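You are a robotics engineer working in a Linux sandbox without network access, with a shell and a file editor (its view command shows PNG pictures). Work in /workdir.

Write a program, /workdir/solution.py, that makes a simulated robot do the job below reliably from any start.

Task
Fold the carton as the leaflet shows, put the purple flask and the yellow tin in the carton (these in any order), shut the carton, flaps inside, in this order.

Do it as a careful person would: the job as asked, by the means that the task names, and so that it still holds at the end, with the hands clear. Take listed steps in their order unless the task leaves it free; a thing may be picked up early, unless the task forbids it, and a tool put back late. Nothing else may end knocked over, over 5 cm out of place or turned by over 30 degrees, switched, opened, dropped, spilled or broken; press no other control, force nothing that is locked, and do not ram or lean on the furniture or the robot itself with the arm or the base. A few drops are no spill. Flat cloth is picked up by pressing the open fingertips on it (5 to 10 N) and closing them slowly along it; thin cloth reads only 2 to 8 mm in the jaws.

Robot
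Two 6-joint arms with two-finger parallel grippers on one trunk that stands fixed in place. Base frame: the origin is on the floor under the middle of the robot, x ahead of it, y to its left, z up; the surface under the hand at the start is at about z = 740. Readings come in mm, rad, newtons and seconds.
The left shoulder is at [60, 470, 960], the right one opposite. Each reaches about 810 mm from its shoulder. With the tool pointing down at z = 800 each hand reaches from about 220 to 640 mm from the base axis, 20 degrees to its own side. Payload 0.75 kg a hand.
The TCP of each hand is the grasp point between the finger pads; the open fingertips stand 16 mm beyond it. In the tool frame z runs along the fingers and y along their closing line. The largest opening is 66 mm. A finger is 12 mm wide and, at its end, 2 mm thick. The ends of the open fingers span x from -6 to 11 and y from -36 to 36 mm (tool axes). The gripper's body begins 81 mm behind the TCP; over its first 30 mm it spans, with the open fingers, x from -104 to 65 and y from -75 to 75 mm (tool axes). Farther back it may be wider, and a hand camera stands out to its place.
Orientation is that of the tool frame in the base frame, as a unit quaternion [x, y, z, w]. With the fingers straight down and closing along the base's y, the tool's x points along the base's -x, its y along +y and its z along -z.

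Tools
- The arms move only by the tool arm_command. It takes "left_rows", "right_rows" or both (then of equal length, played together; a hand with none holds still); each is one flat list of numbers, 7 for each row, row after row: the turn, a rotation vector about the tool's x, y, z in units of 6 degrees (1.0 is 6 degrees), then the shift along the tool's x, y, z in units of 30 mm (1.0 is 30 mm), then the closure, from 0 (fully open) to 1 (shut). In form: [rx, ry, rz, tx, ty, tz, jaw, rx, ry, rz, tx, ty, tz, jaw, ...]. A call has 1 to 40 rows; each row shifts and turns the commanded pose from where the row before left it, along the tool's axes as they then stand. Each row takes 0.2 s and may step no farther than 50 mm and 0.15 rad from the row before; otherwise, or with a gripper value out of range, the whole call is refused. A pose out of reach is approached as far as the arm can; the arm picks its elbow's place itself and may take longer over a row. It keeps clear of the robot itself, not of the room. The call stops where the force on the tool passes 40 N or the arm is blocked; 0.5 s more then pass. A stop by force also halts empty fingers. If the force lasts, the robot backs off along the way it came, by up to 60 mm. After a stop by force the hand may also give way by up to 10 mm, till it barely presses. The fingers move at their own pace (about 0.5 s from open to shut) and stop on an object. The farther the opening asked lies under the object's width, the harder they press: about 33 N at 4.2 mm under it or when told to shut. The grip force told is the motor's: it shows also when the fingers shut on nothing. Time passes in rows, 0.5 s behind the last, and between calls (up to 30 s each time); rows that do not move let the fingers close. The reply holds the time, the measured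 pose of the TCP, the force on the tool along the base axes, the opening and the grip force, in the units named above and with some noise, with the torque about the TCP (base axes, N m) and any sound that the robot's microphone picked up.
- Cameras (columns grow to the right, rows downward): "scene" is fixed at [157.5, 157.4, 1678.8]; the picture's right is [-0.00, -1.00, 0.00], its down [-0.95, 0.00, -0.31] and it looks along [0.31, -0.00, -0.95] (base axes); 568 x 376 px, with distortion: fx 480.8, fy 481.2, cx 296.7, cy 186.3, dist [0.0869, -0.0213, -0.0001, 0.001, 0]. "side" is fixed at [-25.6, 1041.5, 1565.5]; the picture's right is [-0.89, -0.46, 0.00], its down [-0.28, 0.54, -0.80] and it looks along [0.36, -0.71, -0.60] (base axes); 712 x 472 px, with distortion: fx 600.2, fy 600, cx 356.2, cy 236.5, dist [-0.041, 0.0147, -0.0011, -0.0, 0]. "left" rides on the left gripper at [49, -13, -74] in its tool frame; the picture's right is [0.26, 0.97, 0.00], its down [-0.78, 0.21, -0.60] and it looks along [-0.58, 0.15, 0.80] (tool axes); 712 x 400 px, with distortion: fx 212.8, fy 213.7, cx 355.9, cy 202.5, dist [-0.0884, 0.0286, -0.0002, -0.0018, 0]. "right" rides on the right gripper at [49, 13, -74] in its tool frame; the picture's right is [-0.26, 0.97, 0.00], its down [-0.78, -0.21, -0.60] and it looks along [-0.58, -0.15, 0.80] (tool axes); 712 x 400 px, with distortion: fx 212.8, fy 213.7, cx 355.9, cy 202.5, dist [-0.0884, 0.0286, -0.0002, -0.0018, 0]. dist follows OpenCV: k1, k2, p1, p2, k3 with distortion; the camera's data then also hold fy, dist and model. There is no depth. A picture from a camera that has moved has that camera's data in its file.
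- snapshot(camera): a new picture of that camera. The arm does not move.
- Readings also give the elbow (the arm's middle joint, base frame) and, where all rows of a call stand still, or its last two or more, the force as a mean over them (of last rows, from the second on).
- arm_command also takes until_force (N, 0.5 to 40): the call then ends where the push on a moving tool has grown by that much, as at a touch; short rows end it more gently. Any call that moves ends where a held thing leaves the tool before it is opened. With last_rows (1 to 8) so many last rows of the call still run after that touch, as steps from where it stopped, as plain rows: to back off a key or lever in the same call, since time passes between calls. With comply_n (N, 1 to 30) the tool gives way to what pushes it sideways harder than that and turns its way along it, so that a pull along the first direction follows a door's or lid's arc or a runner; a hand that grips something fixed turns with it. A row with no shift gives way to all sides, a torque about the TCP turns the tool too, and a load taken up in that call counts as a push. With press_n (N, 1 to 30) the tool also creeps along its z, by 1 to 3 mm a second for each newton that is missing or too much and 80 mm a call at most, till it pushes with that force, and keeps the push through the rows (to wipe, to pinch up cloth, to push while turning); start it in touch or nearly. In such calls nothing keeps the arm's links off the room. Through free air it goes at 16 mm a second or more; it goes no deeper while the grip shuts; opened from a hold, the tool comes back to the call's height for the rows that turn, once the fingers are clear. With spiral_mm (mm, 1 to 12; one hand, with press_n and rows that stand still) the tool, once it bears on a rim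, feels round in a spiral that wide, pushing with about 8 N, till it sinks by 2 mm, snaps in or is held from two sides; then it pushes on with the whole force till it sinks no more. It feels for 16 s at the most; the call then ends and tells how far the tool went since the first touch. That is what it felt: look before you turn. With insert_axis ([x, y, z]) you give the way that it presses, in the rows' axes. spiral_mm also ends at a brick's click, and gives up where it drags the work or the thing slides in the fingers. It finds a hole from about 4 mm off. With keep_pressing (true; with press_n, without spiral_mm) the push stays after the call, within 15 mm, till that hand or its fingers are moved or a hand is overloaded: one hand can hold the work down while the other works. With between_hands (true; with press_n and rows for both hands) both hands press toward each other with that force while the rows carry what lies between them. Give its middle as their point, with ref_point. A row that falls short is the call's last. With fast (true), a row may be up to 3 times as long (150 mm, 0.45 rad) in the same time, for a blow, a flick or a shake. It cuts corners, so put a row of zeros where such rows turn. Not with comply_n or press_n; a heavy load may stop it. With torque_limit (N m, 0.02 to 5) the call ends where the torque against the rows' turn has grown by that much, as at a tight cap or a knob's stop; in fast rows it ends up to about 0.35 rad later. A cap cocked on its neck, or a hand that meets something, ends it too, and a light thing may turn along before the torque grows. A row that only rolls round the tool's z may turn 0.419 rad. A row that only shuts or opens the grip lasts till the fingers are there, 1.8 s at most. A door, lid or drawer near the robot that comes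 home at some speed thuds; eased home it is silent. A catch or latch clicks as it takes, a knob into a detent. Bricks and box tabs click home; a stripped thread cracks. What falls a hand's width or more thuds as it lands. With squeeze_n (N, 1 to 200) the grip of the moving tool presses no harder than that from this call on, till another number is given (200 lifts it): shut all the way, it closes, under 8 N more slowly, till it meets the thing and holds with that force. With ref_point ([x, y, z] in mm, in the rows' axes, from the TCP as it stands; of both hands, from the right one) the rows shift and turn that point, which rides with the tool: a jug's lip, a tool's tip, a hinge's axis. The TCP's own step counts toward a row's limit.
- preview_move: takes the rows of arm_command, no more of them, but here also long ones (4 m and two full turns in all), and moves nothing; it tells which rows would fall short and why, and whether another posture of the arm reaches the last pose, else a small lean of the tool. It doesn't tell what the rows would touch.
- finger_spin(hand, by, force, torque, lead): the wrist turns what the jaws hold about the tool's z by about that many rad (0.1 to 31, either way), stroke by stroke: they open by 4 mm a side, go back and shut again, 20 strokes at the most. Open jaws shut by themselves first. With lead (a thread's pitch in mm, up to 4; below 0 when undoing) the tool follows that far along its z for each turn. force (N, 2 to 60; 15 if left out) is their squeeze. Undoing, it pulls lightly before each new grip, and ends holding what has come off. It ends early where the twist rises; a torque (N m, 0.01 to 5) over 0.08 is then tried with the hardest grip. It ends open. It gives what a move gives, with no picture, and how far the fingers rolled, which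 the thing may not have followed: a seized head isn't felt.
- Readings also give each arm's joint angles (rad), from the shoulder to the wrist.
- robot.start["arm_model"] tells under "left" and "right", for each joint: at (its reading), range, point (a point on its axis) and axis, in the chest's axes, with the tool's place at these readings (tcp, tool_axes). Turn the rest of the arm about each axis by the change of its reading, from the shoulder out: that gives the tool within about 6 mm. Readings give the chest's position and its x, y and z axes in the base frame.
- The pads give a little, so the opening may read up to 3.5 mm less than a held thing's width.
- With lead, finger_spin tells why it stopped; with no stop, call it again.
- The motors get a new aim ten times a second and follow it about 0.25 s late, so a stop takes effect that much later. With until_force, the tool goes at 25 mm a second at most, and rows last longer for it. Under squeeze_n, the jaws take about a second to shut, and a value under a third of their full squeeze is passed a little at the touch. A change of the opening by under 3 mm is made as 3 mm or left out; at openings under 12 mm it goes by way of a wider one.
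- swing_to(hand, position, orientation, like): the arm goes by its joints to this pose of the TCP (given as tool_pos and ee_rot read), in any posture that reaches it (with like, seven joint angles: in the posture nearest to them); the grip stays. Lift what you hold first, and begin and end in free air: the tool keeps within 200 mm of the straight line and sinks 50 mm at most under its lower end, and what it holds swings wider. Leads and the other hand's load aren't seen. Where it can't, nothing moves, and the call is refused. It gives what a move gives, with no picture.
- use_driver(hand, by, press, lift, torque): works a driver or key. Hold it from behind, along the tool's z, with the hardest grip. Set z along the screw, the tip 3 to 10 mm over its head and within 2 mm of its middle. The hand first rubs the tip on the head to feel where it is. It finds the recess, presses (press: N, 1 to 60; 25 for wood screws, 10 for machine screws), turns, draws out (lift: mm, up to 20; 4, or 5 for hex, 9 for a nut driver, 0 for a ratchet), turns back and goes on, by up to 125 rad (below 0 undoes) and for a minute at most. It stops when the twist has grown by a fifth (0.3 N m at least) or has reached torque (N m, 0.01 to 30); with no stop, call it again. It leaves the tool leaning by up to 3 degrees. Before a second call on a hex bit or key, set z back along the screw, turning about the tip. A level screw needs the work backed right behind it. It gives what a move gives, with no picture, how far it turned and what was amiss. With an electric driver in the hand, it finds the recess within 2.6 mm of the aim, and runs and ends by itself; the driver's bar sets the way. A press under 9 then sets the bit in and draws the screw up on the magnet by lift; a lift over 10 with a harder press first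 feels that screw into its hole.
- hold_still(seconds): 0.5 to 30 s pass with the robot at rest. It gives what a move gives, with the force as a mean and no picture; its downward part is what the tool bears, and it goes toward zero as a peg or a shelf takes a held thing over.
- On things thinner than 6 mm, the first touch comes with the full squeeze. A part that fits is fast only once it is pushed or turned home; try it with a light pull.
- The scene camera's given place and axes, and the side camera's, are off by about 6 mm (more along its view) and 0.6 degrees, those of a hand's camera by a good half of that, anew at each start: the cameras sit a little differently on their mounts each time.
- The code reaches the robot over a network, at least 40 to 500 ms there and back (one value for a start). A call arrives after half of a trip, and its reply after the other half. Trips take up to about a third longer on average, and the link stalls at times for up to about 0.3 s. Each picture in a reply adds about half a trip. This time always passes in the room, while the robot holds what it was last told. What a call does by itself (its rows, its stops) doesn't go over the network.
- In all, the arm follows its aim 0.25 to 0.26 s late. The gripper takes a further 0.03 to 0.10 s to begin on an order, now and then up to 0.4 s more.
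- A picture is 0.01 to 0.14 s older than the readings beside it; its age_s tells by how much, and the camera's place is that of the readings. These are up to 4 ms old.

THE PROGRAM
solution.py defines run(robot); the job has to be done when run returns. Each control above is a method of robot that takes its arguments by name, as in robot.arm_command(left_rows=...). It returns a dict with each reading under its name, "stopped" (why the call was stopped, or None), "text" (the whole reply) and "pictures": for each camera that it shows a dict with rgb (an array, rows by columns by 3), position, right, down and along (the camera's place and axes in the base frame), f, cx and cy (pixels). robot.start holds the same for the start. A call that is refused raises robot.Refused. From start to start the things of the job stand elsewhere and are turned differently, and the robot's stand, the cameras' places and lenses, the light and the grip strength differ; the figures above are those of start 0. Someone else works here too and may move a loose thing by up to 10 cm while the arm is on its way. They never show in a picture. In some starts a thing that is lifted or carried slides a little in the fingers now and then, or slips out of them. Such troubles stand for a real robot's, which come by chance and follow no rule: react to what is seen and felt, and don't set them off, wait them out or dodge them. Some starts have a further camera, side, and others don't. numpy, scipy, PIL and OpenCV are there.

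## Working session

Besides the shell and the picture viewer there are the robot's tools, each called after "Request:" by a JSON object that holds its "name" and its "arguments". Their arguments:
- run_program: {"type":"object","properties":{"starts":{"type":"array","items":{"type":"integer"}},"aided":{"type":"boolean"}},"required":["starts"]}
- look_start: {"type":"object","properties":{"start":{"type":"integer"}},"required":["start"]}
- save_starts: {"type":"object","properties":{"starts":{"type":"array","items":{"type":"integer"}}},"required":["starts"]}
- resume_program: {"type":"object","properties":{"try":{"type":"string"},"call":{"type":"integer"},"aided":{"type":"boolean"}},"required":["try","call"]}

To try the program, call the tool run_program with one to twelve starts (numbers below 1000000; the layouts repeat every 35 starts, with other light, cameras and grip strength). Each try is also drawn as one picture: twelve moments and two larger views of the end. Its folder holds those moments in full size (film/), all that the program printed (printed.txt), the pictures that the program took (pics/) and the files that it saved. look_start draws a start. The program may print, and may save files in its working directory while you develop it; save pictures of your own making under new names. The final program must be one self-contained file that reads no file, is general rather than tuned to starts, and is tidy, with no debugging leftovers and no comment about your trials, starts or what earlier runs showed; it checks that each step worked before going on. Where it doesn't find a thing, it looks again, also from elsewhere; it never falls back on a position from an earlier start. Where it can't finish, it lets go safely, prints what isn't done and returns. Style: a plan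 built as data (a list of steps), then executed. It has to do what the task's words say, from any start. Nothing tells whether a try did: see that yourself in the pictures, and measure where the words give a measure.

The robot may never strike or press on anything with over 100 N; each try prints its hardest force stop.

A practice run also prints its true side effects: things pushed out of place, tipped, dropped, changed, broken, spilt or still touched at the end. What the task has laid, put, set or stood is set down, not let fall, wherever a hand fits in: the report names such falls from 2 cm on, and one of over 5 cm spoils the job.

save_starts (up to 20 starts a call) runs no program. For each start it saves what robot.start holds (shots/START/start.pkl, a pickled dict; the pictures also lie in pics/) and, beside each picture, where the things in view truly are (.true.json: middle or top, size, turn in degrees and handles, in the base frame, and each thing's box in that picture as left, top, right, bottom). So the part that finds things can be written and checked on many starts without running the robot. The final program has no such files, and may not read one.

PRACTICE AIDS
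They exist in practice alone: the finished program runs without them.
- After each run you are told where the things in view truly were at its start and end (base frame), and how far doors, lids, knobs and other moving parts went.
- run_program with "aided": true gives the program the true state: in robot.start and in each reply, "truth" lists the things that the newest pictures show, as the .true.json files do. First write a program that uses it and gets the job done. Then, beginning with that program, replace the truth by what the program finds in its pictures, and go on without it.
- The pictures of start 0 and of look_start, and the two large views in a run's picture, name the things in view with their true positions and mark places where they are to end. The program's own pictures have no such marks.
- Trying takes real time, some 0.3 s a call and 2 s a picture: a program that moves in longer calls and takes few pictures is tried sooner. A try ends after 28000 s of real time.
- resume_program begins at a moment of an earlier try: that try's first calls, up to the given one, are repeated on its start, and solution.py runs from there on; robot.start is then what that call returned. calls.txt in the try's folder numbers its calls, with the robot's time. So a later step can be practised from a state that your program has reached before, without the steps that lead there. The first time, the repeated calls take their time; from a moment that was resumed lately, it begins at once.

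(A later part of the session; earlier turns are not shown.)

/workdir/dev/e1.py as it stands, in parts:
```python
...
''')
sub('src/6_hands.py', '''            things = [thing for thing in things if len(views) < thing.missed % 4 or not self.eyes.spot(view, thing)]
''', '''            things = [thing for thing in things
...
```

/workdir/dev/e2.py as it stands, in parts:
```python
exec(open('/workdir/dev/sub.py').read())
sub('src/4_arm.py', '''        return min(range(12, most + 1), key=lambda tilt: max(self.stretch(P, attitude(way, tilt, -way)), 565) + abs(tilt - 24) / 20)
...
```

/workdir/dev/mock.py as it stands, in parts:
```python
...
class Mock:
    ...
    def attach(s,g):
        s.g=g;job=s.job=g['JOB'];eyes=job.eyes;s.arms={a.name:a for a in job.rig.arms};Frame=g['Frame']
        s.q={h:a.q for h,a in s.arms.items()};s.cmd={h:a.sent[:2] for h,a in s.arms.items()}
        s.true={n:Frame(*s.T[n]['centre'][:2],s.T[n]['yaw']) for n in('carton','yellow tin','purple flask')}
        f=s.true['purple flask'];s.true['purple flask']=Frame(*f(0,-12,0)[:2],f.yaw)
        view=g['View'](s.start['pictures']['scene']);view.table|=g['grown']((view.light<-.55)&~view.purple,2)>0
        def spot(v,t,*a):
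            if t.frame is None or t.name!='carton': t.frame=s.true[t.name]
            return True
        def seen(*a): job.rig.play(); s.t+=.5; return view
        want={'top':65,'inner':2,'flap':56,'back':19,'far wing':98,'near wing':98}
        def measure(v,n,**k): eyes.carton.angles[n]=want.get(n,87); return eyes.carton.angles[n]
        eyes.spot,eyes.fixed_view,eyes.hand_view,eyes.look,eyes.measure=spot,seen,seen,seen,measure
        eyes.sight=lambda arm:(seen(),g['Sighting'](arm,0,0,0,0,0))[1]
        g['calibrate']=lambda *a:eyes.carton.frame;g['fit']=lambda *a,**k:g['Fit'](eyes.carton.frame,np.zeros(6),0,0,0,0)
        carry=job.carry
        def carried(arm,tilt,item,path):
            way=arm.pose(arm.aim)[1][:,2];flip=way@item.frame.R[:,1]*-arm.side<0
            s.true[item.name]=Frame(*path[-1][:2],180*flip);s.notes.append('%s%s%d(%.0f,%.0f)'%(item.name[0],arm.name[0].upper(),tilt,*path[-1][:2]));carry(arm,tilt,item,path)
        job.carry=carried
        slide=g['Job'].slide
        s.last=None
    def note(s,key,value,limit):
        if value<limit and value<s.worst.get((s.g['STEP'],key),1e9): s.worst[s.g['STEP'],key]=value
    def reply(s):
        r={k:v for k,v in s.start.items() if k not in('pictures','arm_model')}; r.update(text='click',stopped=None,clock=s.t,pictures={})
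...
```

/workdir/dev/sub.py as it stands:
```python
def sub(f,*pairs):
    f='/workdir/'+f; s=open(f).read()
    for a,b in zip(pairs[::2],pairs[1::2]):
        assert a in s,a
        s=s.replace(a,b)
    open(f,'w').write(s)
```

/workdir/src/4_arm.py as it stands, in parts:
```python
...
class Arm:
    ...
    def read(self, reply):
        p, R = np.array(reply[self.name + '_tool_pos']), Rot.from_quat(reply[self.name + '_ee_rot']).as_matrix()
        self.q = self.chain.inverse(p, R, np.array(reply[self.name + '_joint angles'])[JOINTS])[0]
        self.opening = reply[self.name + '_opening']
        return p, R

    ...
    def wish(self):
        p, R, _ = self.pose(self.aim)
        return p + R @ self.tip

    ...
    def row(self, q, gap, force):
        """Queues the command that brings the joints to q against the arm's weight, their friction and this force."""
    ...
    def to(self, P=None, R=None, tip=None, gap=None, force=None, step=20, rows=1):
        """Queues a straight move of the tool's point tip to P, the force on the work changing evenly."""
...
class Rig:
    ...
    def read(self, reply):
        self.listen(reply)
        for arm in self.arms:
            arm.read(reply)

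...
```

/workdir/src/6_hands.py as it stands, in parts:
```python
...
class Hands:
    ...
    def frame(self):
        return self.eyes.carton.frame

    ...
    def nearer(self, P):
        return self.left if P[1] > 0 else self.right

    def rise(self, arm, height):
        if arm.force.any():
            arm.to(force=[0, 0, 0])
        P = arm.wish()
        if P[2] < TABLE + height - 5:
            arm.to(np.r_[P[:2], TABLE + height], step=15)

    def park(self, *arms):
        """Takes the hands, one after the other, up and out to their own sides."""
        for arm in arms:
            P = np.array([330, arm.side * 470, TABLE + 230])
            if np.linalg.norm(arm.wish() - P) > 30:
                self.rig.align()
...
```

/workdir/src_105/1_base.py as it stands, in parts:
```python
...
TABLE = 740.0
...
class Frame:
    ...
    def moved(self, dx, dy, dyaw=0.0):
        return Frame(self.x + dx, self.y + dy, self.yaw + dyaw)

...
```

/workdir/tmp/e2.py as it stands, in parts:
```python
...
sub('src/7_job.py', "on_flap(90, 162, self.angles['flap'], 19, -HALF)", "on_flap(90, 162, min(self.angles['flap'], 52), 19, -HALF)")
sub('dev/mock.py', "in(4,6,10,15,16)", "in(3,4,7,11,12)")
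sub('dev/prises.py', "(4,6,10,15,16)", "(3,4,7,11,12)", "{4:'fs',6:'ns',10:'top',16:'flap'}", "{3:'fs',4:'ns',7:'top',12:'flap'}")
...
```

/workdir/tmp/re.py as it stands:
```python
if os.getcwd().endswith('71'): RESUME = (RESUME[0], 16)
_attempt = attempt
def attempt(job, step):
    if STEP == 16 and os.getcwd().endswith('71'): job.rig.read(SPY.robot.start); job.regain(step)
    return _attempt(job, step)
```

```bash
cd /workdir; cat > dev/e3.py <<'E'
exec(open('/workdir/dev/sub.py').read())
sub('src/6_hands.py', '''    def rise(self, arm, height):
        if arm.force.any():
            arm.to(force=[0, 0, 0])
        P = arm.wish()
        if P[2] < TABLE + height - 5:
            arm.to(np.r_[P[:2], TABLE + height], step=15)
''', '''    def rise(self, arm, height):
        """Takes a hand straight up or, as far as the arm cannot do that, by its shoulder alone."""
        if arm.force.any():
            arm.to(force=[0, 0, 0])
        P = arm.wish()
        try:
            if P[2] < TABLE + height - 5:
                arm.to(np.r_[P[:2], TABLE + height], step=15)
        except Trouble:
            for _ in range(int((TABLE + height - arm.wish()[2]) / 15) + 1):
                arm.row(arm.aim - [0, .025, 0, 0, 0, 0], arm.gap, arm.force)
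''')
sub('dev/mock.py', '''        job.carry=carried
''', '''        job.carry=carried
        draw=job.draw_near
        def drawn(item):
            draw(item);w=g['unit']((item.frame.origin-job.nearer(item.frame.origin).chain.point[1])[:2]);s.true[item.name]=item.frame.moved(*-50*w);s.notes.append('DRAW'+item.name[0])
        job.draw_near=drawn
''')
E
python3 dev/e3.py; dev/b.sh; export OMP_NUM_THREADS=1 OPENBLAS_NUM_THREADS=1; time (python3 dev/mock.py $(seq 0 2 29) > tmp/m0.txt 2>&1 & python3 dev/mock.py $(seq 1 2 29) > tmp/m1.txt 2>&1; wait); sort -n tmp/m0.txt tmp/m1.txt | sed -E 's/ [0-9]+:hands=(1[0-9]|[89])//g; s/ [0-9]+:platform .=(1[0-9]|[6-9])//g' | cut -c1-250
```

```text
0 1079s C1(420,178) yR18(538,-92) C3(310,176) C4(370,80) C7(370,-4) yR12(343,23) pL42(570,152) pL18(400,2) |
1 1103s C1(316,5) pL24(522,300) C3(310,44) C4(370,48) C7(286,40) C11(366,-20) yR12(339,7) pL18(396,-14) | 8:jump r=-32
2 1117s C1(273,-9) yR18(538,-104) pL18(530,80) C3(306,40) C4(370,16) C7(298,28) C11(366,-20) yR12(339,7) pL18(396,-30) | 8:jump r=-30
3 1112s C1(315,-132) pR30(570,-200) yR18(534,-84) C3(310,-120) C4(370,-76) C7(298,28) C11(366,-20) yR12(339,7) pR12(396,-30) | 8:jump r=-30
4 1093s C1(344,-38) pR36(526,-68) C3(310,-48) C4(366,-96) C7(298,28) C11(358,-12) yR12(331,15) pR24(388,-6) | 8:jump r=-30
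5 1094s C1(318,-2) yR12(538,-172) C3(310,-44) C4(370,-44) C7(298,28) C11(366,-20) yR12(339,7) pL24(396,-30) | 8:jump r=-30
6 1097s C1(324,-52) yL24(534,84) C3(310,-52) C4(370,-56) C7(286,36) C11(366,-20) yL18(339,7) pR18(396,-14) | 8:jump r=-32
7 1096s C1(346,3) yR18(534,-88) C3(310,44) C4(370,32) C7(298,28) C11(366,-20) yR12(339,7) pR12(396,-14) | 8:jump r=-30
8 1099s C1(405,112) C3(310,112) C4(370,76) C7(282,48) C11(366,-20) yR36(526,-72) yR12(339,7) pL24(396,-30) | 8:jump r=-33
9 1115s C1(447,53) pR12(530,-172) C3(310,56) C4(370,56) C7(298,28) C11(366,-20) yL36(558,128) yL18(339,7) pR12(396,-30) | 8:jump r=-30
10 1092s C1(379,123) C3(310,124) C4(370,76) C7(282,48) C11(366,-20) yR30(526,-72) yR12(339,7) pL18(396,-14) | 8:jump r=-33
11 1073s C1(330,-158) C3(310,-156) C4(370,-80) C7(298,28) C11(366,-20) yR12(339,7) pL18(396,-14) |
12 1075s C1(345,-22) C3(310,44) C4(370,44) C7(298,28) C11(366,-20) yR12(339,7) pL18(396,-30) | 8:jump r=-30
13 1116s C1(298,-48) pL12(534,164) yR12(538,-220) C3(306,-48) C4(370,-68) C7(298,28) C11(362,-24) yR12(335,3) pL18(392,-18) | 8:jump r=-30
14 1099s C1(372,118) C3(310,120) C4(370,52) C7(282,48) C11(366,-20) yL36(518,60) yL18(339,7) pL18(396,-14) | 8:jump r=-33
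15 1049s C1(319,6) yR12(538,-176) pL42(542,100) C3(310,-44) C4(370,-44) yR12(343,-17) pL24(400,-38) |
16 1027s C1(286,-37) yR12(534,-208) C3(306,-44) C4(370,-44) yR12(343,-17) pR24(400,-54) |
17 1078s C1(344,109) C3(310,108) C4(370,76) C7(286,44) C11(366,-20) yR24(339,7) pL18(396,-14) | 1:q5 l=24 8:jump r=-32
18 1030s C1(346,-118) pL12(542,136) C3(310,-80) C4(370,-44) yR24(343,-17) pL24(400,-54) |
19 1076s C1(371,47) C3(310,52) C4(370,52) C7(294,32) C11(366,-24) yR24(339,3) pL18(396,-34) | 8:jump r=-31
20 1071s C1(393,-2) C3(310,44) C4(370,44) C7(294,32) C11(366,-20) yR12(339,7) pL24(396,-30) | 8:jump r=-31
21 1049s C1(292,-5) yR12(530,-212) pL30(542,100) C3(306,-40) C4(370,-40) yR12(343,-13) pL24(400,-50) |
22 1099s C1(368,192) C3(310,192) C4(370,84) C7(278,56) C11(358,-4) yL12(331,23) pR48(486,-20) pR24(388,2) | 8:jump r=-34 16:q5 r=17
23 1077s C1(418,136) C3(310,96) C4(370,44) C7(282,44) C11(362,-28) yR18(335,-1) pL18(392,-38) | 8:jump r=-33
24 1028s C1(319,-35) yR12(538,-112) C3(310,-44) C4(370,-44) yR12(343,-17) pL24(400,-54) |
25 1116s C1(305,-83) yR12(538,-184) pR30(606,-272) C3(310,-84) C4(370,-72) C7(298,28) C11(366,-20) yR12(339,7) pR12(396,-30) | 8:jump r=-30
26 1099s C1(356,122) pL18(554,120) C3(310,172) C4(350,124) C7(274,48) C11(346,16) yR12(319,43) pL18(376,6) | 4:platform l=-8 5:platform l=5 6:platform r=4 8:jump r=-34 12:platform l=1
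27 1047s C1(398,-33) C3(310,-48) C4(370,-48) C11(362,-40) yR24(335,-13) DRAWp pL24(392,-34) |
28 1099s C1(312,-158) pL12(526,112) yR24(534,-84) C3(310,-140) C4(366,-96) C7(358,-60) C11(350,-56) yR12(323,-29) pL24(380,-66) | 12:platform l=5
29 1092s C1(332,44) pL12(538,192) C4(370,44) C7(282,48) C11(366,-20) yL36(506,44) yL18(339,7) pL18(396,-30) | 8:jump r=-33
real	4m28.636s
user	8m42.245s
sys	0m0.972s
```

```bash
cd /workdir; cp solution.py tmp/dev_solution.py; cat src/[1-9]_*.py > solution.py; python3 -m py_compile solution.py; awk 'length>125{print FILENAME":"FNR": "length}' solution.py; rm -rf src_108; cp -r src src_108; for d in runs/105_start2* runs/107*; do echo $d $(stat -c %y $d/solution.py | cut -c12-19) $(stat -c %y $d/calls.txt | cut -c12-19) $(ls -t $d/pics | tail -1 | xargs -I{} stat -c %y $d/pics/{} | cut -c12-19) $(ls -t $d/pics | head -1 | xargs -I{} stat -c %y $d/pics/{} | cut -c12-19); done; ls runs | sed 's/.*start//' | sort -n | uniq | tr '\n' ' '
```

```text
runs/105_start20 05:44:03 00:00:00 00:00:00 00:00:00
runs/105_start21 05:45:07 00:00:00 00:00:00 00:00:00
runs/105_start22 05:44:04 00:00:00 00:00:00 00:00:00
runs/105_start23 05:44:03 00:00:00 00:00:00 00:00:00
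runs/105_start24 05:44:34 00:00:00 00:00:00 00:00:00
runs/105_start25 05:44:34 00:00:00 00:00:00 00:00:00
runs/105_start26 05:45:00 00:00:00 00:00:00 00:00:00
runs/105_start27 05:44:34 00:00:00 00:00:00 00:00:00
runs/105_start28 05:44:03 00:00:00 00:00:00 00:00:00
runs/105_start29 05:44:30 00:00:00 00:00:00 00:00:00
runs/107_start21 06:41:12 00:00:00 00:00:00 00:00:00
runs/107_start22 06:41:12 00:00:00 00:00:00 00:00:00
runs/107_start27 06:41:12 00:00:00 00:00:00 00:00:00
0 1 2 3 4 5 6 7 8 9 10 11 12 13 14 15 16 17 18 19 20 21 22 23 24 25 26 27 28 29 35 38 40 42 47 48 49 50 51 52 53 54 71 75 76 79 80 81 87 
```

Request:
{"name": "run_program", "arguments": {"starts": [44,46,56,57,58,61,62,30,31,32,33,34]}}

```text
start 44: the program ran to its end; ended at 1127 s after 339 calls; force stops 0; side effects: none; picture: runs/108_start44/film.png
truly, at the start (base frame, mm): carton middle [447.0, 53.0, 741.0], turned -3.0 degrees; purple flask middle [513.0, -157.0, 753.0], turned 30.0 degrees; carton inside top [447.0, 55.0, 743.0], turned -3.0 degrees; yellow tin middle [638.0, 87.0, 753.0], turned -114.0 degrees; carton left back ear middle [353.0, 152.0, 741.0], turned to 0.0 degrees (shut 90.0, open 0.0); carton left side middle [347.0, 59.0, 741.0], turned to 0.0 degrees (shut 90.0, open 0.0); carton left lid wing middle [367.0, 242.0, 741.0], turned to 0.0 degrees (shut 90.0, open 0.0); carton back wall middle [453.0, 147.0, 741.0], turned to -0.0 degrees (shut 90.0, open 0.0); carton lid middle [458.0, 234.0, 741.0], turned to 0.0 degrees (shut 90.0, open 0.0); carton left front ear middle [342.0, -35.0, 741.0], turned to 0.0 degrees (shut 90.0, open 0.0); carton front wall middle [442.0, -40.0, 741.0], turned to -0.0 degrees (shut 90.0, open 0.0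); carton lid flap middle [463.0, 318.0, 741.0], turned to 0.0 degrees (shut 90.0, open 0.0); carton inner wall middle [439.0, -84.0, 741.0], turned to 0.0 degrees (shut 90.0, open 0.0); carton wall top middle [440.0, -62.0, 741.0], turned to 0.0 degrees (shut 90.0, open 0.0); carton right back ear middle [553.0, 140.0, 741.0], turned to 0.0 degrees (shut 90.0, open 0.0); carton right lid wing middle [549.0, 231.0, 741.0], turned to 0.0 degrees (shut 90.0, open 0.0)
truly, at the end (base frame, mm): carton middle [372.0, -35.0, 741.0], turned 0.0 degrees; purple flask middle [404.0, -37.0, 756.0], turned -1.0 degrees; carton inside top [372.0, -34.0, 743.0], turned 0.0 degrees; yellow tin middle [346.0, -1.0, 756.0], turned -160.0 degrees; brass pinion middle [325.0, -460.0, 750.0], turned 90.0 degrees; blue gear middle [325.0, -395.0, 750.0], turned 90.0 degrees; orange roller middle [422.0, -390.0, 755.0], turned 180.0 degrees; orange roller middle [476.0, -390.0, 755.0], turned 0.0 degrees; speed knob middle [325.0, -625.0, 750.0], turned 90.0 degrees; large gear middle [325.0, -315.0, 752.0], turned 90.0 degrees; turntable base middle [489.0, -545.0, 764.0], turned -90.0 degrees; battery cell middle [450.0, -322.0, 752.0], turned -90.0 degrees; orange roller middle [534.0, -390.0, 755.0], turned 180.0 degrees; parts board middle [505.0, -350.0, 743.0], turned -90.0 degrees; purple t-shirt middle [484.0, 659.0, 758.0], its own corners (two of the hem, then the upper outer ends) [[267.0, 773.0, 742.0], [317.0, 477.0, 742.0], [582.0, 414.0, 743.0], [599.0, 803.0, 748.0]], the middle of its top edge [651.0, 667.0, 747.0], 34% lying open; orange roller middle [590.0, -390.0, 755.0], turned 180.0 degrees
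truly, parts that move: carton left back ear turns from 90 (shut) to 0 (open) degrees: 0 at the start, -17.1 to 154.5 on the way, 90.1 at the end; carton left side turns from 90 (shut) to 0 (open) degrees: 0 at the start, 0 to 142.1 on the way, 89.3 at the end; carton left lid wing turns from 90 (shut) to 0 (open) degrees: 0 at the start, 0 to 155 on the way, 90.3 at the end; carton back wall turns from 90 (shut) to 0 (open) degrees: -0 at the start, -0.4 to 90.7 on the way, 86.8 at the end; carton lid turns from 90 (shut) to 0 (open) degrees: 0 at the start, -0.4 to 93.5 on the way, 93.5 at the end; carton left front ear turns from 90 (shut) to 0 (open) degrees: 0 at the start, -17.1 to 158.3 on the way, 89.5 at the end; carton front wall turns from 90 (shut) to 0 (open) degrees: -0 at the start, -0.1 to 92 on the way, 89.2 at the end; carton lid flap turns from 90 (shut) to 0 (open) degrees: 0 at the start, 0 to 120.7 on the way, 85.7 at the end
The carton is folded, filled and shut.

start 46: the program ran to its end; ended at 1254 s after 366 calls; force stops 0; side effects: none; picture: runs/108_start46/film.png
truly, at the start (base frame, mm): carton middle [330.0, -158.0, 741.0], turned 28.0 degrees; purple flask middle [542.0, 40.0, 753.0], turned -119.0 degrees; carton inside top [329.0, -156.0, 743.0], turned 28.0 degrees; yellow tin middle [566.0, -143.0, 753.0], turned -143.0 degrees; carton right lid wing middle [322.0, 47.0, 741.0], turned to 0.0 degrees (shut 90.0, open 0.0); carton right back ear middle [374.0, -28.0, 741.0], turned to 0.0 degrees (shut 90.0, open 0.0); carton lid middle [243.0, 2.0, 741.0], turned to -0.0 degrees (shut 90.0, open 0.0); carton back wall middle [285.0, -76.0, 741.0], turned to -0.0 degrees (shut 90.0, open 0.0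); carton right side middle [418.0, -110.0, 741.0], turned to 0.0 degrees (shut 90.0, open 0.0); carton lid flap middle [203.0, 75.0, 741.0], turned to 0.0 degrees (shut 90.0, open 0.0); carton left lid wing middle [162.0, -39.0, 741.0], turned to 0.0 degrees (shut 90.0, open 0.0); carton left back ear middle [197.0, -124.0, 741.0], turned to 0.0 degrees (shut 90.0, open 0.0); carton inner wall middle [395.0, -279.0, 741.0], turned to 0.0 degrees (shut 90.0, open 0.0); battery cell middle [400.0, -422.0, 752.0], turned -90.0 degrees; carton wall top middle [385.0, -259.0, 741.0], turned to -0.0 degrees (shut 90.0, open 0.0); carton front wall middle [374.0, -240.0, 741.0], turned to -0.0 degrees (shut 90.0, open 0.0)
truly, at the end (base frame, mm): carton middle [356.0, -29.0, 741.0], turned 0.0 degrees; purple flask middle [383.0, -35.0, 756.0], turned 175.0 degrees; carton inside top [356.0, -27.0, 743.0], turned 0.0 degrees; yellow tin middle [313.0, -10.0, 756.0], turned -172.0 degrees; orange roller middle [372.0, -490.0, 755.0], turned 180.0 degrees; blue gear middle [275.0, -495.0, 750.0], turned 90.0 degrees; orange roller middle [426.0, -490.0, 755.0], turned 0.0 degrees; battery cell middle [400.0, -422.0, 752.0], turned -90.0 degrees; large gear middle [275.0, -415.0, 752.0], turned 90.0 degrees; brass pinion middle [275.0, -560.0, 750.0], turned 90.0 degrees; purple t-shirt middle [434.0, 559.0, 758.0], its own corners (two of the hem, then the upper outer ends) [[217.0, 673.0, 742.0], [267.0, 377.0, 742.0], [532.0, 314.0, 743.0], [549.0, 703.0, 748.0]], the middle of its top edge [601.0, 567.0, 747.0], 34% lying open; parts board middle [455.0, -450.0, 743.0], turned -90.0 degrees; orange roller middle [484.0, -490.0, 755.0], turned 180.0 degrees; battery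 cell middle [510.0, -422.0, 752.0], turned -90.0 degrees; turntable base middle [439.0, -645.0, 764.0], turned -90.0 degrees; orange roller middle [540.0, -490.0, 755.0], turned 180.0 degrees
truly, parts that move: carton right lid wing turns from 90 (shut) to 0 (open) degrees: 0 at the start, 0 to 172 on the way, 101.2 at the end; carton right back ear turns from 90 (shut) to 0 (open) degrees: 0 at the start, -23.5 to 154.9 on the way, 91.8 at the end; carton lid turns from 90 (shut) to 0 (open) degrees: -0 at the start, -0.7 to 94.2 on the way, 94.2 at the end; carton back wall turns from 90 (shut) to 0 (open) degrees: -0 at the start, -0.4 to 90.7 on the way, 87.8 at the end; carton right side turns from 90 (shut) to 0 (open) degrees: 0 at the start, 0 to 144.4 on the way, 89.3 at the end; carton lid flap turns from 90 (shut) to 0 (open) degrees: 0 at the start, 0 to 111.4 on the way, 85.4 at the end; carton left lid wing turns from 90 (shut) to 0 (open) degrees: 0 at the start, 0 to 168.9 on the way, 98.9 at the end; carton left back ear turns from 90 (shut) to 0 (open) degrees: 0 at the start, -19.6 to 172 on the way, 89.4 at the end
Trouble with "loosen the back crease": the right camera does not show the carton
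Trouble with "put the yellow tin in the carton": the yellow tin is not in the fingers
The carton is folded, filled and shut.

start 56: the program ran to its end; ended at 1270 s after 398 calls; force stops 0; side effects: none; picture: runs/108_start56/film.png
truly, at the start (base frame, mm): carton middle [292.0, -5.0, 741.0], turned 27.0 degrees; purple flask middle [509.0, -1.0, 753.0], turned 18.0 degrees; carton inside top [292.0, -3.0, 743.0], turned 27.0 degrees; yellow tin middle [453.0, -151.0, 753.0], turned -66.0 degrees; carton right back ear middle [341.0, 123.0, 741.0], turned to 0.0 degrees (shut 90.0, open 0.0); carton right side middle [382.0, 40.0, 741.0], turned to 0.0 degrees (shut 90.0, open 0.0); carton back wall middle [251.0, 78.0, 741.0], turned to -0.0 degrees (shut 90.0, open 0.0); battery cell middle [460.0, -322.0, 752.0], turned -90.0 degrees; carton right lid wing middle [292.0, 200.0, 741.0], turned to 0.0 degrees (shut 90.0, open 0.0); orange roller middle [434.0, -390.0, 755.0], turned 180.0 degrees; battery cell middle [350.0, -322.0, 752.0], turned -90.0 degrees; parts board middle [405.0, -350.0, 743.0], turned -90.0 degrees; orange roller middle [490.0, -390.0, 755.0], turned 180.0 degrees; orange roller middle [376.0, -390.0, 755.0], turned 0.0 degrees; carton lid middle [211.0, 157.0, 741.0], turned to -0.0 degrees (shut 90.0, open 0.0); carton right front ear middle [424.0, -44.0, 741.0], turned to 0.0 degrees (shut 90.0, open 0.0)
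truly, at the end (base frame, mm): carton middle [347.0, -84.0, 741.0], turned -1.0 degrees; purple flask middle [376.0, -83.0, 756.0], turned 11.0 degrees; carton inside top [347.0, -82.0, 743.0], turned -1.0 degrees; yellow tin middle [323.0, -50.0, 756.0], turned -66.0 degrees; orange roller middle [322.0, -390.0, 755.0], turned 180.0 degrees; orange roller middle [376.0, -390.0, 755.0], turned 0.0 degrees; turntable base middle [389.0, -545.0, 764.0], turned -90.0 degrees; brass pinion middle [225.0, -460.0, 750.0], turned 90.0 degrees; orange roller middle [434.0, -390.0, 755.0], turned 180.0 degrees; blue gear middle [225.0, -395.0, 750.0], turned 90.0 degrees; battery cell middle [350.0, -322.0, 752.0], turned -90.0 degrees; parts board middle [405.0, -350.0, 743.0], turned -90.0 degrees; orange roller middle [490.0, -390.0, 755.0], turned 180.0 degrees; speed knob middle [225.0, -625.0, 750.0], turned 90.0 degrees; large gear middle [225.0, -315.0, 752.0], turned 90.0 degrees; purple t-shirt middle [384.0, 659.0, 758.0], its own corners (two of the hem, then the upper outer ends) [[167.0, 773.0, 742.0], [217.0, 477.0, 742.0], [482.0, 414.0, 743.0], [499.0, 803.0, 748.0]], the middle of its top edge [551.0, 667.0, 747.0], 34% lying open
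truly, parts that move: carton right back ear turns from 90 (shut) to 0 (open) degrees: 0 at the start, -16 to 155.1 on the way, 92.4 at the end; carton right side turns from 90 (shut) to 0 (open) degrees: 0 at the start, 0 to 141.7 on the way, 89.5 at the end; carton back wall turns from 90 (shut) to 0 (open) degrees: -0 at the start, -0.4 to 90.7 on the way, 88.7 at the end; carton right lid wing turns from 90 (shut) to 0 (open) degrees: 0 at the start, 0 to 172 on the way, 101.1 at the end; carton lid turns from 90 (shut) to 0 (open) degrees: -0 at the start, -0.2 to 94 on the way, 94 at the end; carton right front ear turns from 90 (shut) to 0 (open) degrees: 0 at the start, -16 to 149.3 on the way, 89.5 at the end; carton left back ear turns from 90 (shut) to 0 (open) degrees: 0 at the start, -6.2 to 155.3 on the way, 92.4 at the end; carton left lid wing turns from 90 (shut) to 0 (open) degrees: 0 at the start, 0 to 166.4 on the way, 97.1 at the end
Trouble with "put the purple flask in the carton, beside the tin": the purple flask is not in the fingers
Trouble with "put the purple flask in the carton, beside the tin": the purple flask is not in the fingers
The carton is folded, filled and shut.

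start 57: the program ran to its end; ended at 1169 s after 353 calls; force stops 0; side effects: none; picture: runs/108_start57/film.png
truly, at the start (base frame, mm): carton middle [368.0, 192.0, 741.0], turned -8.0 degrees; purple flask middle [559.0, 50.0, 753.0], turned 135.0 degrees; carton inside top [368.0, 193.0, 743.0], turned -8.0 degrees; yellow tin middle [558.0, 273.0, 753.0], turned -43.0 degrees; turntable platter middle [440.0, -630.0, 756.0], turned 90.0 degrees; carton right lid wing middle [484.0, 361.0, 741.0], turned to 0.0 degrees (shut 90.0, open 0.0); carton lid middle [393.0, 371.0, 741.0], turned to 0.0 degrees (shut 90.0, open 0.0); speed knob middle [275.0, -475.0, 750.0], turned 90.0 degrees; carton back wall middle [381.0, 284.0, 741.0], turned to -0.0 degrees (shut 90.0, open 0.0); carton right back ear middle [480.0, 270.0, 741.0], turned to 0.0 degrees (shut 90.0, open 0.0); carton lid flap middle [404.0, 454.0, 741.0], turned to 0.0 degrees (shut 90.0, open 0.0); turntable base middle [439.0, -395.0, 764.0], turned -90.0 degrees; carton left lid wing middle [303.0, 386.0, 741.0], turned to 0.0 degrees (shut 90.0, open 0.0); carton left back ear middle [281.0, 297.0, 741.0], turned to 0.0 degrees (shut 90.0, open 0.0); carton right side middle [468.0, 178.0, 741.0], turned to 0.0 degrees (shut 90.0, open 0.0); snow screen middle [322.0, -855.0, 751.0], turned -90.0 degrees
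truly, at the end (base frame, mm): carton middle [345.0, -23.0, 741.0], turned 0.0 degrees; purple flask middle [377.0, -18.0, 756.0], turned 0.0 degrees; carton inside top [345.0, -22.0, 743.0], turned 0.0 degrees; yellow tin middle [317.0, 11.0, 756.0], turned -43.0 degrees; speed knob middle [275.0, -475.0, 750.0], turned 90.0 degrees; turntable base middle [439.0, -395.0, 764.0], turned -90.0 degrees; brass pinion middle [275.0, -310.0, 750.0], turned 90.0 degrees; turntable platter middle [440.0, -630.0, 756.0], turned 90.0 degrees; orange roller middle [372.0, -240.0, 755.0], turned -180.0 degrees; blue gear middle [275.0, -245.0, 750.0], turned 90.0 degrees; orange roller middle [426.0, -240.0, 755.0], turned 0.0 degrees; orange roller middle [484.0, -240.0, 755.0], turned -180.0 degrees; parts board middle [455.0, -200.0, 743.0], turned -90.0 degrees; battery cell middle [400.0, -172.0, 752.0], turned -90.0 degrees; orange roller middle [540.0, -240.0, 755.0], turned -180.0 degrees; large gear middle [275.0, -165.0, 752.0], turned 90.0 degrees
truly, parts that move: carton right lid wing turns from 90 (shut) to 0 (open) degrees: 0 at the start, 0 to 172 on the way, 100.6 at the end; carton lid turns from 90 (shut) to 0 (open) degrees: 0 at the start, -0.3 to 95.1 on the way, 95.1 at the end; carton back wall turns from 90 (shut) to 0 (open) degrees: -0 at the start, -0.5 to 90.7 on the way, 86.9 at the end; carton right back ear turns from 90 (shut) to 0 (open) degrees: 0 at the start, -17.2 to 154.6 on the way, 91.1 at the end; carton lid flap turns from 90 (shut) to 0 (open) degrees: 0 at the start, 0 to 119.7 on the way, 84.3 at the end; carton left lid wing turns from 90 (shut) to 0 (open) degrees: 0 at the start, 0 to 160.2 on the way, 93.9 at the end; carton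 left back ear turns from 90 (shut) to 0 (open) degrees: 0 at the start, -14.3 to 172 on the way, 89.4 at the end; carton right side turns from 90 (shut) to 0 (open) degrees: 0 at the start, 0 to 142.2 on the way, 89.5 at the end
Trouble with "shut the carton, flaps inside": the flap rests at 54 degrees
The carton is folded, filled and shut.

start 58: the program ran to its end; ended at 1444 s after 425 calls; force stops 0; side effects: none; picture: runs/108_start58/film.png
truly, at the start (base frame, mm): carton middle [418.0, 136.0, 741.0], turned 33.0 degrees; purple flask middle [586.0, 215.0, 753.0], turned 23.0 degrees; carton inside top [417.0, 138.0, 743.0], turned 33.0 degrees; yellow tin middle [537.0, -52.0, 753.0], turned -170.0 degrees; carton right back ear middle [453.0, 268.0, 741.0], turned to 0.0 degrees (shut 90.0, open 0.0); carton back wall middle [368.0, 215.0, 741.0], turned to -0.0 degrees (shut 90.0, open 0.0); carton right lid wing middle [396.0, 340.0, 741.0], turned to 0.0 degrees (shut 90.0, open 0.0); carton right side middle [503.0, 191.0, 741.0], turned to 0.0 degrees (shut 90.0, open 0.0); carton left front ear middle [384.0, 3.0, 741.0], turned to 0.0 degrees (shut 90.0, open 0.0); carton lid middle [321.0, 289.0, 741.0], turned to -0.0 degrees (shut 90.0, open 0.0); carton left side middle [333.0, 82.0, 741.0], turned to 0.0 degrees (shut 90.0, open 0.0); carton left back ear middle [284.0, 160.0, 741.0], turned to 0.0 degrees (shut 90.0, open 0.0); carton lid flap middle [276.0, 360.0, 741.0], turned to 0.0 degrees (shut 90.0, open 0.0); carton right front ear middle [554.0, 111.0, 741.0], turned to 0.0 degrees (shut 90.0, open 0.0); carton left lid wing middle [242.0, 242.0, 741.0], turned to 0.0 degrees (shut 90.0, open 0.0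); large gear middle [325.0, -215.0, 752.0], turned 90.0 degrees
truly, at the end (base frame, mm): carton middle [298.0, -130.0, 741.0], turned -1.0 degrees; purple flask middle [297.0, -116.0, 756.0], turned -10.0 degrees; carton inside top [298.0, -129.0, 743.0], turned -1.0 degrees; yellow tin middle [251.0, -101.0, 756.0], turned -103.0 degrees; speed knob middle [325.0, -525.0, 750.0], turned 90.0 degrees; brass pinion middle [325.0, -360.0, 750.0], turned 90.0 degrees; turntable base middle [489.0, -445.0, 764.0], turned -90.0 degrees; blue gear middle [325.0, -295.0, 750.0], turned 90.0 degrees; orange roller middle [422.0, -290.0, 755.0], turned 180.0 degrees; orange roller middle [476.0, -290.0, 755.0], turned 0.0 degrees; carton wall top middle [297.0, -201.0, 780.0], turned to 86.0 degrees (shut 90.0, open 0.0); large gear middle [321.0, -228.0, 752.0], turned 101.0 degrees; carton front wall middle [297.0, -205.0, 761.0], turned to 89.2 degrees (shut 90.0, open 0.0); carton inner wall middle [297.0, -198.0, 761.0], turned to 92.9 degrees (shut 90.0, open 0.0); turntable platter middle [490.0, -680.0, 756.0], turned 90.0 degrees; orange roller middle [534.0, -290.0, 755.0], turned 180.0 degrees
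truly, parts that move: carton right back ear turns from 90 (shut) to 0 (open) degrees: 0 at the start, -19.9 to 153.8 on the way, 89.7 at the end; carton back wall turns from 90 (shut) to 0 (open) degrees: -0 at the start, -0.5 to 90.7 on the way, 52.7 at the end; carton right lid wing turns from 90 (shut) to 0 (open) degrees: 0 at the start, 0 to 172 on the way, 99.4 at the end; carton right side turns from 90 (shut) to 0 (open) degrees: 0 at the start, 0 to 143.1 on the way, 89.3 at the end; carton left front ear turns from 90 (shut) to 0 (open) degrees: 0 at the start, -20.5 to 156 on the way, 89.5 at the end; carton lid turns from 90 (shut) to 0 (open) degrees: -0 at the start, -0.4 to 95.9 on the way, 58.9 at the end; carton left side turns from 90 (shut) to 0 (open) degrees: 0 at the start, -0.1 to 143.3 on the way, 89.6 at the end; carton left back ear turns from 90 (shut) to 0 (open) degrees: 0 at the start, -20.5 to 152.6 on the way, 89.7 at the end
Trouble with "shut the carton, flaps inside": the near wing rests at 0 degrees
Trouble with "shut the carton, flaps inside": the near wing rests at 0 degrees
Trouble with "shut the carton, flaps inside": the flap has caught on the front wall
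Trouble with "shut the carton, flaps inside": the carton is not to be seen
Trouble with "shut the carton, flaps inside": the carton is not to be seen
Not done: shut the carton, flaps inside

start 61: the program ran to its end; ended at 1266 s after 380 calls; force stops 0; side effects: none; picture: runs/108_start61/film.png
truly, at the start (base frame, mm): carton middle [356.0, 122.0, 741.0], turned -35.0 degrees; purple flask middle [557.0, 158.0, 753.0], turned 118.0 degrees; carton inside top [357.0, 123.0, 743.0], turned -35.0 degrees; yellow tin middle [493.0, -105.0, 753.0], turned 71.0 degrees; carton right front ear middle [383.0, -13.0, 741.0], turned to 0.0 degrees (shut 90.0, open 0.0); carton inner wall middle [276.0, 10.0, 741.0], turned to 0.0 degrees (shut 90.0, open 0.0); carton wall top middle [289.0, 28.0, 741.0], turned to 0.0 degrees (shut 90.0, open 0.0); carton front wall middle [302.0, 46.0, 741.0], turned to -0.0 degrees (shut 90.0, open 0.0); carton right side middle [438.0, 64.0, 741.0], turned to 0.0 degrees (shut 90.0, open 0.0); carton back wall middle [410.0, 198.0, 741.0], turned to -0.0 degrees (shut 90.0, open 0.0); carton left back ear middle [328.0, 255.0, 741.0], turned to 0.0 degrees (shut 90.0, open 0.0); carton left side middle [274.0, 180.0, 741.0], turned to 0.0 degrees (shut 90.0, open 0.0); carton left front ear middle [219.0, 103.0, 741.0], turned to 0.0 degrees (shut 90.0, open 0.0); carton lid middle [461.0, 270.0, 741.0], turned to 0.0 degrees (shut 90.0, open 0.0); carton left lid wing middle [388.0, 325.0, 741.0], turned to 0.0 degrees (shut 90.0, open 0.0); battery cell middle [400.0, -272.0, 752.0], turned -90.0 degrees
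truly, at the end (base frame, mm): carton middle [358.0, -28.0, 741.0], turned 1.0 degrees; purple flask middle [384.0, -22.0, 756.0], turned 1.0 degrees; carton inside top [358.0, -26.0, 743.0], turned 1.0 degrees; yellow tin middle [326.0, 0.0, 756.0], turned 72.0 degrees; brass pinion middle [275.0, -410.0, 750.0], turned 90.0 degrees; turntable base middle [439.0, -495.0, 764.0], turned -90.0 degrees; speed knob middle [275.0, -575.0, 750.0], turned 90.0 degrees; orange roller middle [372.0, -340.0, 755.0], turned 180.0 degrees; blue gear middle [275.0, -345.0, 750.0], turned 90.0 degrees; orange roller middle [426.0, -340.0, 755.0], turned 0.0 degrees; orange roller middle [484.0, -340.0, 755.0], turned 180.0 degrees; battery cell middle [400.0, -272.0, 752.0], turned -90.0 degrees; large gear middle [275.0, -265.0, 752.0], turned 90.0 degrees; parts board middle [455.0, -300.0, 743.0], turned -90.0 degrees; orange roller middle [540.0, -340.0, 755.0], turned 180.0 degrees; purple t-shirt middle [434.0, 709.0, 758.0], its own corners (two of the hem, then the upper outer ends) [[217.0, 823.0, 742.0], [267.0, 527.0, 742.0], [532.0, 464.0, 743.0], [549.0, 853.0, 748.0]], the middle of its top edge [601.0, 717.0, 747.0], 34% lying open
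truly, parts that move: carton right front ear turns from 90 (shut) to 0 (open) degrees: 0 at the start, -21 to 148.6 on the way, 89.5 at the end; carton inner wall turns from 90 (shut) to 0 (open) degrees: 0 at the start, -1.1 to 108.4 on the way, 94.5 at the end; carton wall top turns from 90 (shut) to 0 (open) degrees: 0 at the start, -0.3 to 113.8 on the way, 85 at the end; carton front wall turns from 90 (shut) to 0 (open) degrees: -0 at the start, -0.2 to 91.7 on the way, 89.3 at the end; carton right side turns from 90 (shut) to 0 (open) degrees: 0 at the start, 0 to 143.5 on the way, 89.4 at the end; carton back wall turns from 90 (shut) to 0 (open) degrees: -0 at the start, -0.4 to 90.7 on the way, 87.6 at the end; carton left back ear turns from 90 (shut) to 0 (open) degrees: 0 at the start, -15.9 to 153 on the way, 89.3 at the end; carton left side turns from 90 (shut) to 0 (open) degrees: 0 at the start, 0 to 141.7 on the way, 89.4 at the end
Trouble with "put the yellow tin in the carton": the yellow tin is not in the fingers
The carton is folded, filled and shut.

start 62: the program ran to its end; ended at 1262 s after 381 calls; force stops 0; side effects: none; picture: runs/108_start62/film.png
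truly, at the start (base frame, mm): carton middle [398.0, -33.0, 741.0], turned -11.0 degrees; purple flask middle [621.0, 75.0, 753.0], turned 161.0 degrees; carton inside top [398.0, -32.0, 743.0], turned -11.0 degrees; yellow tin middle [597.0, -105.0, 753.0], turned -85.0 degrees; battery cell middle [450.0, -322.0, 752.0], turned -90.0 degrees; orange roller middle [422.0, -390.0, 755.0], turned 180.0 degrees; carton inner wall middle [371.0, -168.0, 741.0], turned to 0.0 degrees (shut 90.0, open 0.0); large gear middle [325.0, -315.0, 752.0], turned 90.0 degrees; orange roller middle [476.0, -390.0, 755.0], turned 0.0 degrees; parts board middle [505.0, -350.0, 743.0], turned -90.0 degrees; carton right front ear middle [478.0, -145.0, 741.0], turned to 0.0 degrees (shut 90.0, open 0.0); battery cell middle [560.0, -322.0, 752.0], turned -90.0 degrees; carton wall top middle [375.0, -147.0, 741.0], turned to 0.0 degrees (shut 90.0, open 0.0); carton front wall middle [380.0, -125.0, 741.0], turned to -0.0 degrees (shut 90.0, open 0.0); orange roller middle [534.0, -390.0, 755.0], turned 180.0 degrees; blue gear middle [325.0, -395.0, 750.0], turned 90.0 degrees
truly, at the end (base frame, mm): carton middle [363.0, -39.0, 741.0], turned -1.0 degrees; purple flask middle [396.0, -41.0, 756.0], turned -180.0 degrees; carton inside top [363.0, -37.0, 743.0], turned -1.0 degrees; brass pinion middle [325.0, -460.0, 750.0], turned 90.0 degrees; blue gear middle [325.0, -395.0, 750.0], turned 90.0 degrees; orange roller middle [422.0, -390.0, 755.0], turned 180.0 degrees; speed knob middle [325.0, -625.0, 750.0], turned 90.0 degrees; orange roller middle [476.0, -390.0, 755.0], turned 0.0 degrees; large gear middle [325.0, -315.0, 752.0], turned 90.0 degrees; turntable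 base middle [489.0, -545.0, 764.0], turned -90.0 degrees; battery cell middle [450.0, -322.0, 752.0], turned -90.0 degrees; orange roller middle [534.0, -390.0, 755.0], turned 180.0 degrees; parts board middle [505.0, -350.0, 743.0], turned -90.0 degrees; purple t-shirt middle [484.0, 659.0, 758.0], its own corners (two of the hem, then the upper outer ends) [[267.0, 773.0, 742.0], [317.0, 477.0, 742.0], [582.0, 414.0, 743.0], [599.0, 803.0, 748.0]], the middle of its top edge [651.0, 667.0, 747.0], 34% lying open; orange roller middle [590.0, -390.0, 755.0], turned 180.0 degrees; battery cell middle [560.0, -322.0, 752.0], turned -90.0 degrees
truly, parts that move: carton inner wall turns from 90 (shut) to 0 (open) degrees: 0 at the start, -0.6 to 105.3 on the way, 96.8 at the end; carton right front ear turns from 90 (shut) to 0 (open) degrees: 0 at the start, -19.8 to 153.7 on the way, 89.5 at the end; carton wall top turns from 90 (shut) to 0 (open) degrees: 0 at the start, -0.1 to 110.7 on the way, 82.7 at the end; carton front wall turns from 90 (shut) to 0 (open) degrees: -0 at the start, -0.1 to 91 on the way, 89.3 at the end; carton back wall turns from 90 (shut) to 0 (open) degrees: -0 at the start, -0.4 to 90.7 on the way, 88.2 at the end; carton lid turns from 90 (shut) to 0 (open) degrees: 0 at the start, -0.3 to 94 on the way, 94 at the end; carton left back ear turns from 90 (shut) to 0 (open) degrees: 0 at the start, -14.9 to 154.9 on the way, 92.5 at the end; carton left lid wing turns from 90 (shut) to 0 (open) degrees: 0 at the start, 0 to 160.8 on the way, 94.1 at the end
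Trouble with "put the purple flask in the carton, beside the tin": the purple flask has gone
The carton is folded, filled and shut.

start 30: the program ran to its end; ended at 1209 s after 343 calls; force stops 0; side effects: none; picture: runs/108_start30/film.png
truly, at the start (base frame, mm): carton middle [357.0, 30.0, 741.0], turned 1.0 degrees; purple flask middle [542.0, -27.0, 753.0], turned -78.0 degrees; carton inside top [357.0, 31.0, 743.0], turned 1.0 degrees; yellow tin middle [539.0, 61.0, 753.0], turned -124.0 degrees; carton inner wall middle [359.0, -108.0, 741.0], turned to 0.0 degrees (shut 90.0, open 0.0); battery cell middle [400.0, -222.0, 752.0], turned -90.0 degrees; carton wall top middle [359.0, -86.0, 741.0], turned to 0.0 degrees (shut 90.0, open 0.0); carton front wall middle [359.0, -64.0, 741.0], turned to -0.0 degrees (shut 90.0, open 0.0); carton right front ear middle [459.0, -63.0, 741.0], turned to 0.0 degrees (shut 90.0, open 0.0); parts board middle [455.0, -250.0, 743.0], turned -90.0 degrees; battery cell middle [510.0, -222.0, 752.0], turned -90.0 degrees; large gear middle [275.0, -215.0, 752.0], turned 90.0 degrees; orange roller middle [372.0, -290.0, 755.0], turned 180.0 degrees; orange roller middle [426.0, -290.0, 755.0], turned 0.0 degrees; carton left front ear middle [258.0, -66.0, 741.0], turned to 0.0 degrees (shut 90.0, open 0.0); orange roller middle [484.0, -290.0, 755.0], turned 180.0 degrees
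truly, at the end (base frame, mm): carton middle [357.0, -31.0, 741.0], turned -1.0 degrees; purple flask middle [385.0, -24.0, 756.0], turned -12.0 degrees; carton inside top [357.0, -29.0, 743.0], turned -1.0 degrees; yellow tin middle [327.0, 3.0, 756.0], turned -156.0 degrees; speed knob middle [275.0, -525.0, 750.0], turned 90.0 degrees; turntable base middle [439.0, -445.0, 764.0], turned -90.0 degrees; brass pinion middle [275.0, -360.0, 750.0], turned 90.0 degrees; orange roller middle [372.0, -290.0, 755.0], turned 180.0 degrees; blue gear middle [275.0, -295.0, 750.0], turned 90.0 degrees; orange roller middle [426.0, -290.0, 755.0], turned 0.0 degrees; turntable platter middle [440.0, -680.0, 756.0], turned 90.0 degrees; orange roller middle [484.0, -290.0, 755.0], turned 180.0 degrees; battery cell middle [400.0, -222.0, 752.0], turned -90.0 degrees; parts board middle [455.0, -250.0, 743.0], turned -90.0 degrees; large gear middle [275.0, -215.0, 752.0], turned 90.0 degrees; orange roller middle [540.0, -290.0, 755.0], turned 180.0 degrees
truly, parts that move: carton inner wall turns from 90 (shut) to 0 (open) degrees: 0 at the start, -1 to 101.2 on the way, 94.6 at the end; carton wall top turns from 90 (shut) to 0 (open) degrees: 0 at the start, -0.1 to 110.1 on the way, 84.3 at the end; carton front wall turns from 90 (shut) to 0 (open) degrees: -0 at the start, -0.1 to 91 on the way, 89.2 at the end; carton right front ear turns from 90 (shut) to 0 (open) degrees: 0 at the start, -22.1 to 145.2 on the way, 89.5 at the end; carton left front ear turns from 90 (shut) to 0 (open) degrees: 0 at the start, -18.9 to 149 on the way, 89.5 at the end; carton lid flap turns from 90 (shut) to 0 (open) degrees: 0 at the start, 0 to 105.2 on the way, 85.6 at the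 end; carton back wall turns from 90 (shut) to 0 (open) degrees: -0 at the start, -0.4 to 90.7 on the way, 88.5 at the end; carton lid turns from 90 (shut) to 0 (open) degrees: 0 at the start, -0.4 to 94.1 on the way, 94.1 at the end
The carton is folded, filled and shut.

start 31: the program ran to its end; ended at 1228 s after 353 calls; force stops 0; side effects: none; picture: runs/108_start31/film.png
truly, at the start (base frame, mm): carton middle [339.0, 60.0, 741.0], turned 37.0 degrees; purple flask middle [563.0, 179.0, 753.0], turned -145.0 degrees; carton inside top [338.0, 61.0, 743.0], turned 37.0 degrees; yellow tin middle [479.0, -149.0, 753.0], turned -9.0 degrees; carton right back ear middle [363.0, 194.0, 741.0], turned to 0.0 degrees (shut 90.0, open 0.0); carton right lid wing middle [300.0, 261.0, 741.0], turned to 0.0 degrees (shut 90.0, open 0.0); carton right side middle [419.0, 121.0, 741.0], turned to 0.0 degrees (shut 90.0, open 0.0); carton back wall middle [283.0, 134.0, 741.0], turned to -0.0 degrees (shut 90.0, open 0.0); carton lid middle [229.0, 204.0, 741.0], turned to -0.0 degrees (shut 90.0, open 0.0); carton left front ear middle [317.0, -76.0, 741.0], turned to 0.0 degrees (shut 90.0, open 0.0); carton lid flap middle [178.0, 270.0, 741.0], turned to 0.0 degrees (shut 90.0, open 0.0); carton inner wall middle [423.0, -49.0, 741.0], turned to 0.0 degrees (shut 90.0, open 0.0); carton wall top middle [410.0, -32.0, 741.0], turned to -0.0 degrees (shut 90.0, open 0.0); carton right front ear middle [476.0, 46.0, 741.0], turned to 0.0 degrees (shut 90.0, open 0.0); carton front wall middle [396.0, -14.0, 741.0], turned to -0.0 degrees (shut 90.0, open 0.0); carton left back ear middle [203.0, 73.0, 741.0], turned to 0.0 degrees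 (shut 90.0, open 0.0)
truly, at the end (base frame, mm): carton middle [367.0, -33.0, 741.0], turned 0.0 degrees; purple flask middle [394.0, -38.0, 756.0], turned 178.0 degrees; carton inside top [367.0, -31.0, 743.0], turned 0.0 degrees; yellow tin middle [331.0, 2.0, 756.0], turned -15.0 degrees; brass pinion middle [275.0, -460.0, 750.0], turned 90.0 degrees; orange roller middle [372.0, -390.0, 755.0], turned -180.0 degrees; blue gear middle [275.0, -395.0, 750.0], turned 90.0 degrees; orange roller middle [426.0, -390.0, 755.0], turned 0.0 degrees; turntable base middle [439.0, -545.0, 764.0], turned -90.0 degrees; battery cell middle [401.0, -322.0, 752.0], turned -90.0 degrees; large gear middle [275.0, -315.0, 752.0], turned 90.0 degrees; orange roller middle [484.0, -390.0, 755.0], turned -180.0 degrees; speed knob middle [275.0, -625.0, 750.0], turned 90.0 degrees; parts board middle [455.0, -350.0, 743.0], turned -90.0 degrees; purple t-shirt middle [434.0, 659.0, 758.0], its own corners (two of the hem, then the upper outer ends) [[217.0, 774.0, 742.0], [267.0, 477.0, 742.0], [532.0, 414.0, 743.0], [549.0, 803.0, 748.0]], the middle of its top edge [601.0, 667.0, 747.0], 34% lying open; orange roller middle [540.0, -390.0, 755.0], turned -180.0 degrees
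truly, parts that move: carton right back ear turns from 90 (shut) to 0 (open) degrees: 0 at the start, -20.5 to 153.4 on the way, 92.8 at the end; carton right lid wing turns from 90 (shut) to 0 (open) degrees: 0 at the start, 0 to 172 on the way, 101.1 at the end; carton right side turns from 90 (shut) to 0 (open) degrees: 0 at the start, 0 to 143.4 on the way, 89.5 at the end; carton back wall turns from 90 (shut) to 0 (open) degrees: -0 at the start, -0.4 to 90.7 on the way, 86.8 at the end; carton lid turns from 90 (shut) to 0 (open) degrees: -0 at the start, -0.4 to 94.4 on the way, 94.4 at the end; carton left front ear turns from 90 (shut) to 0 (open) degrees: 0 at the start, -17.9 to 148.1 on the way, 89.5 at the end; carton lid flap turns from 90 (shut) to 0 (open) degrees: 0 at the start, 0 to 121 on the way, 85 at the end; carton inner wall turns from 90 (shut) to 0 (open) degrees: 0 at the start, -1 to 108.5 on the way, 96.1 at the end
The carton is folded, filled and shut.

start 32: the program ran to its end; ended at 1351 s after 454 calls; force stops 0; side effects: none; picture: runs/108_start32/film.png
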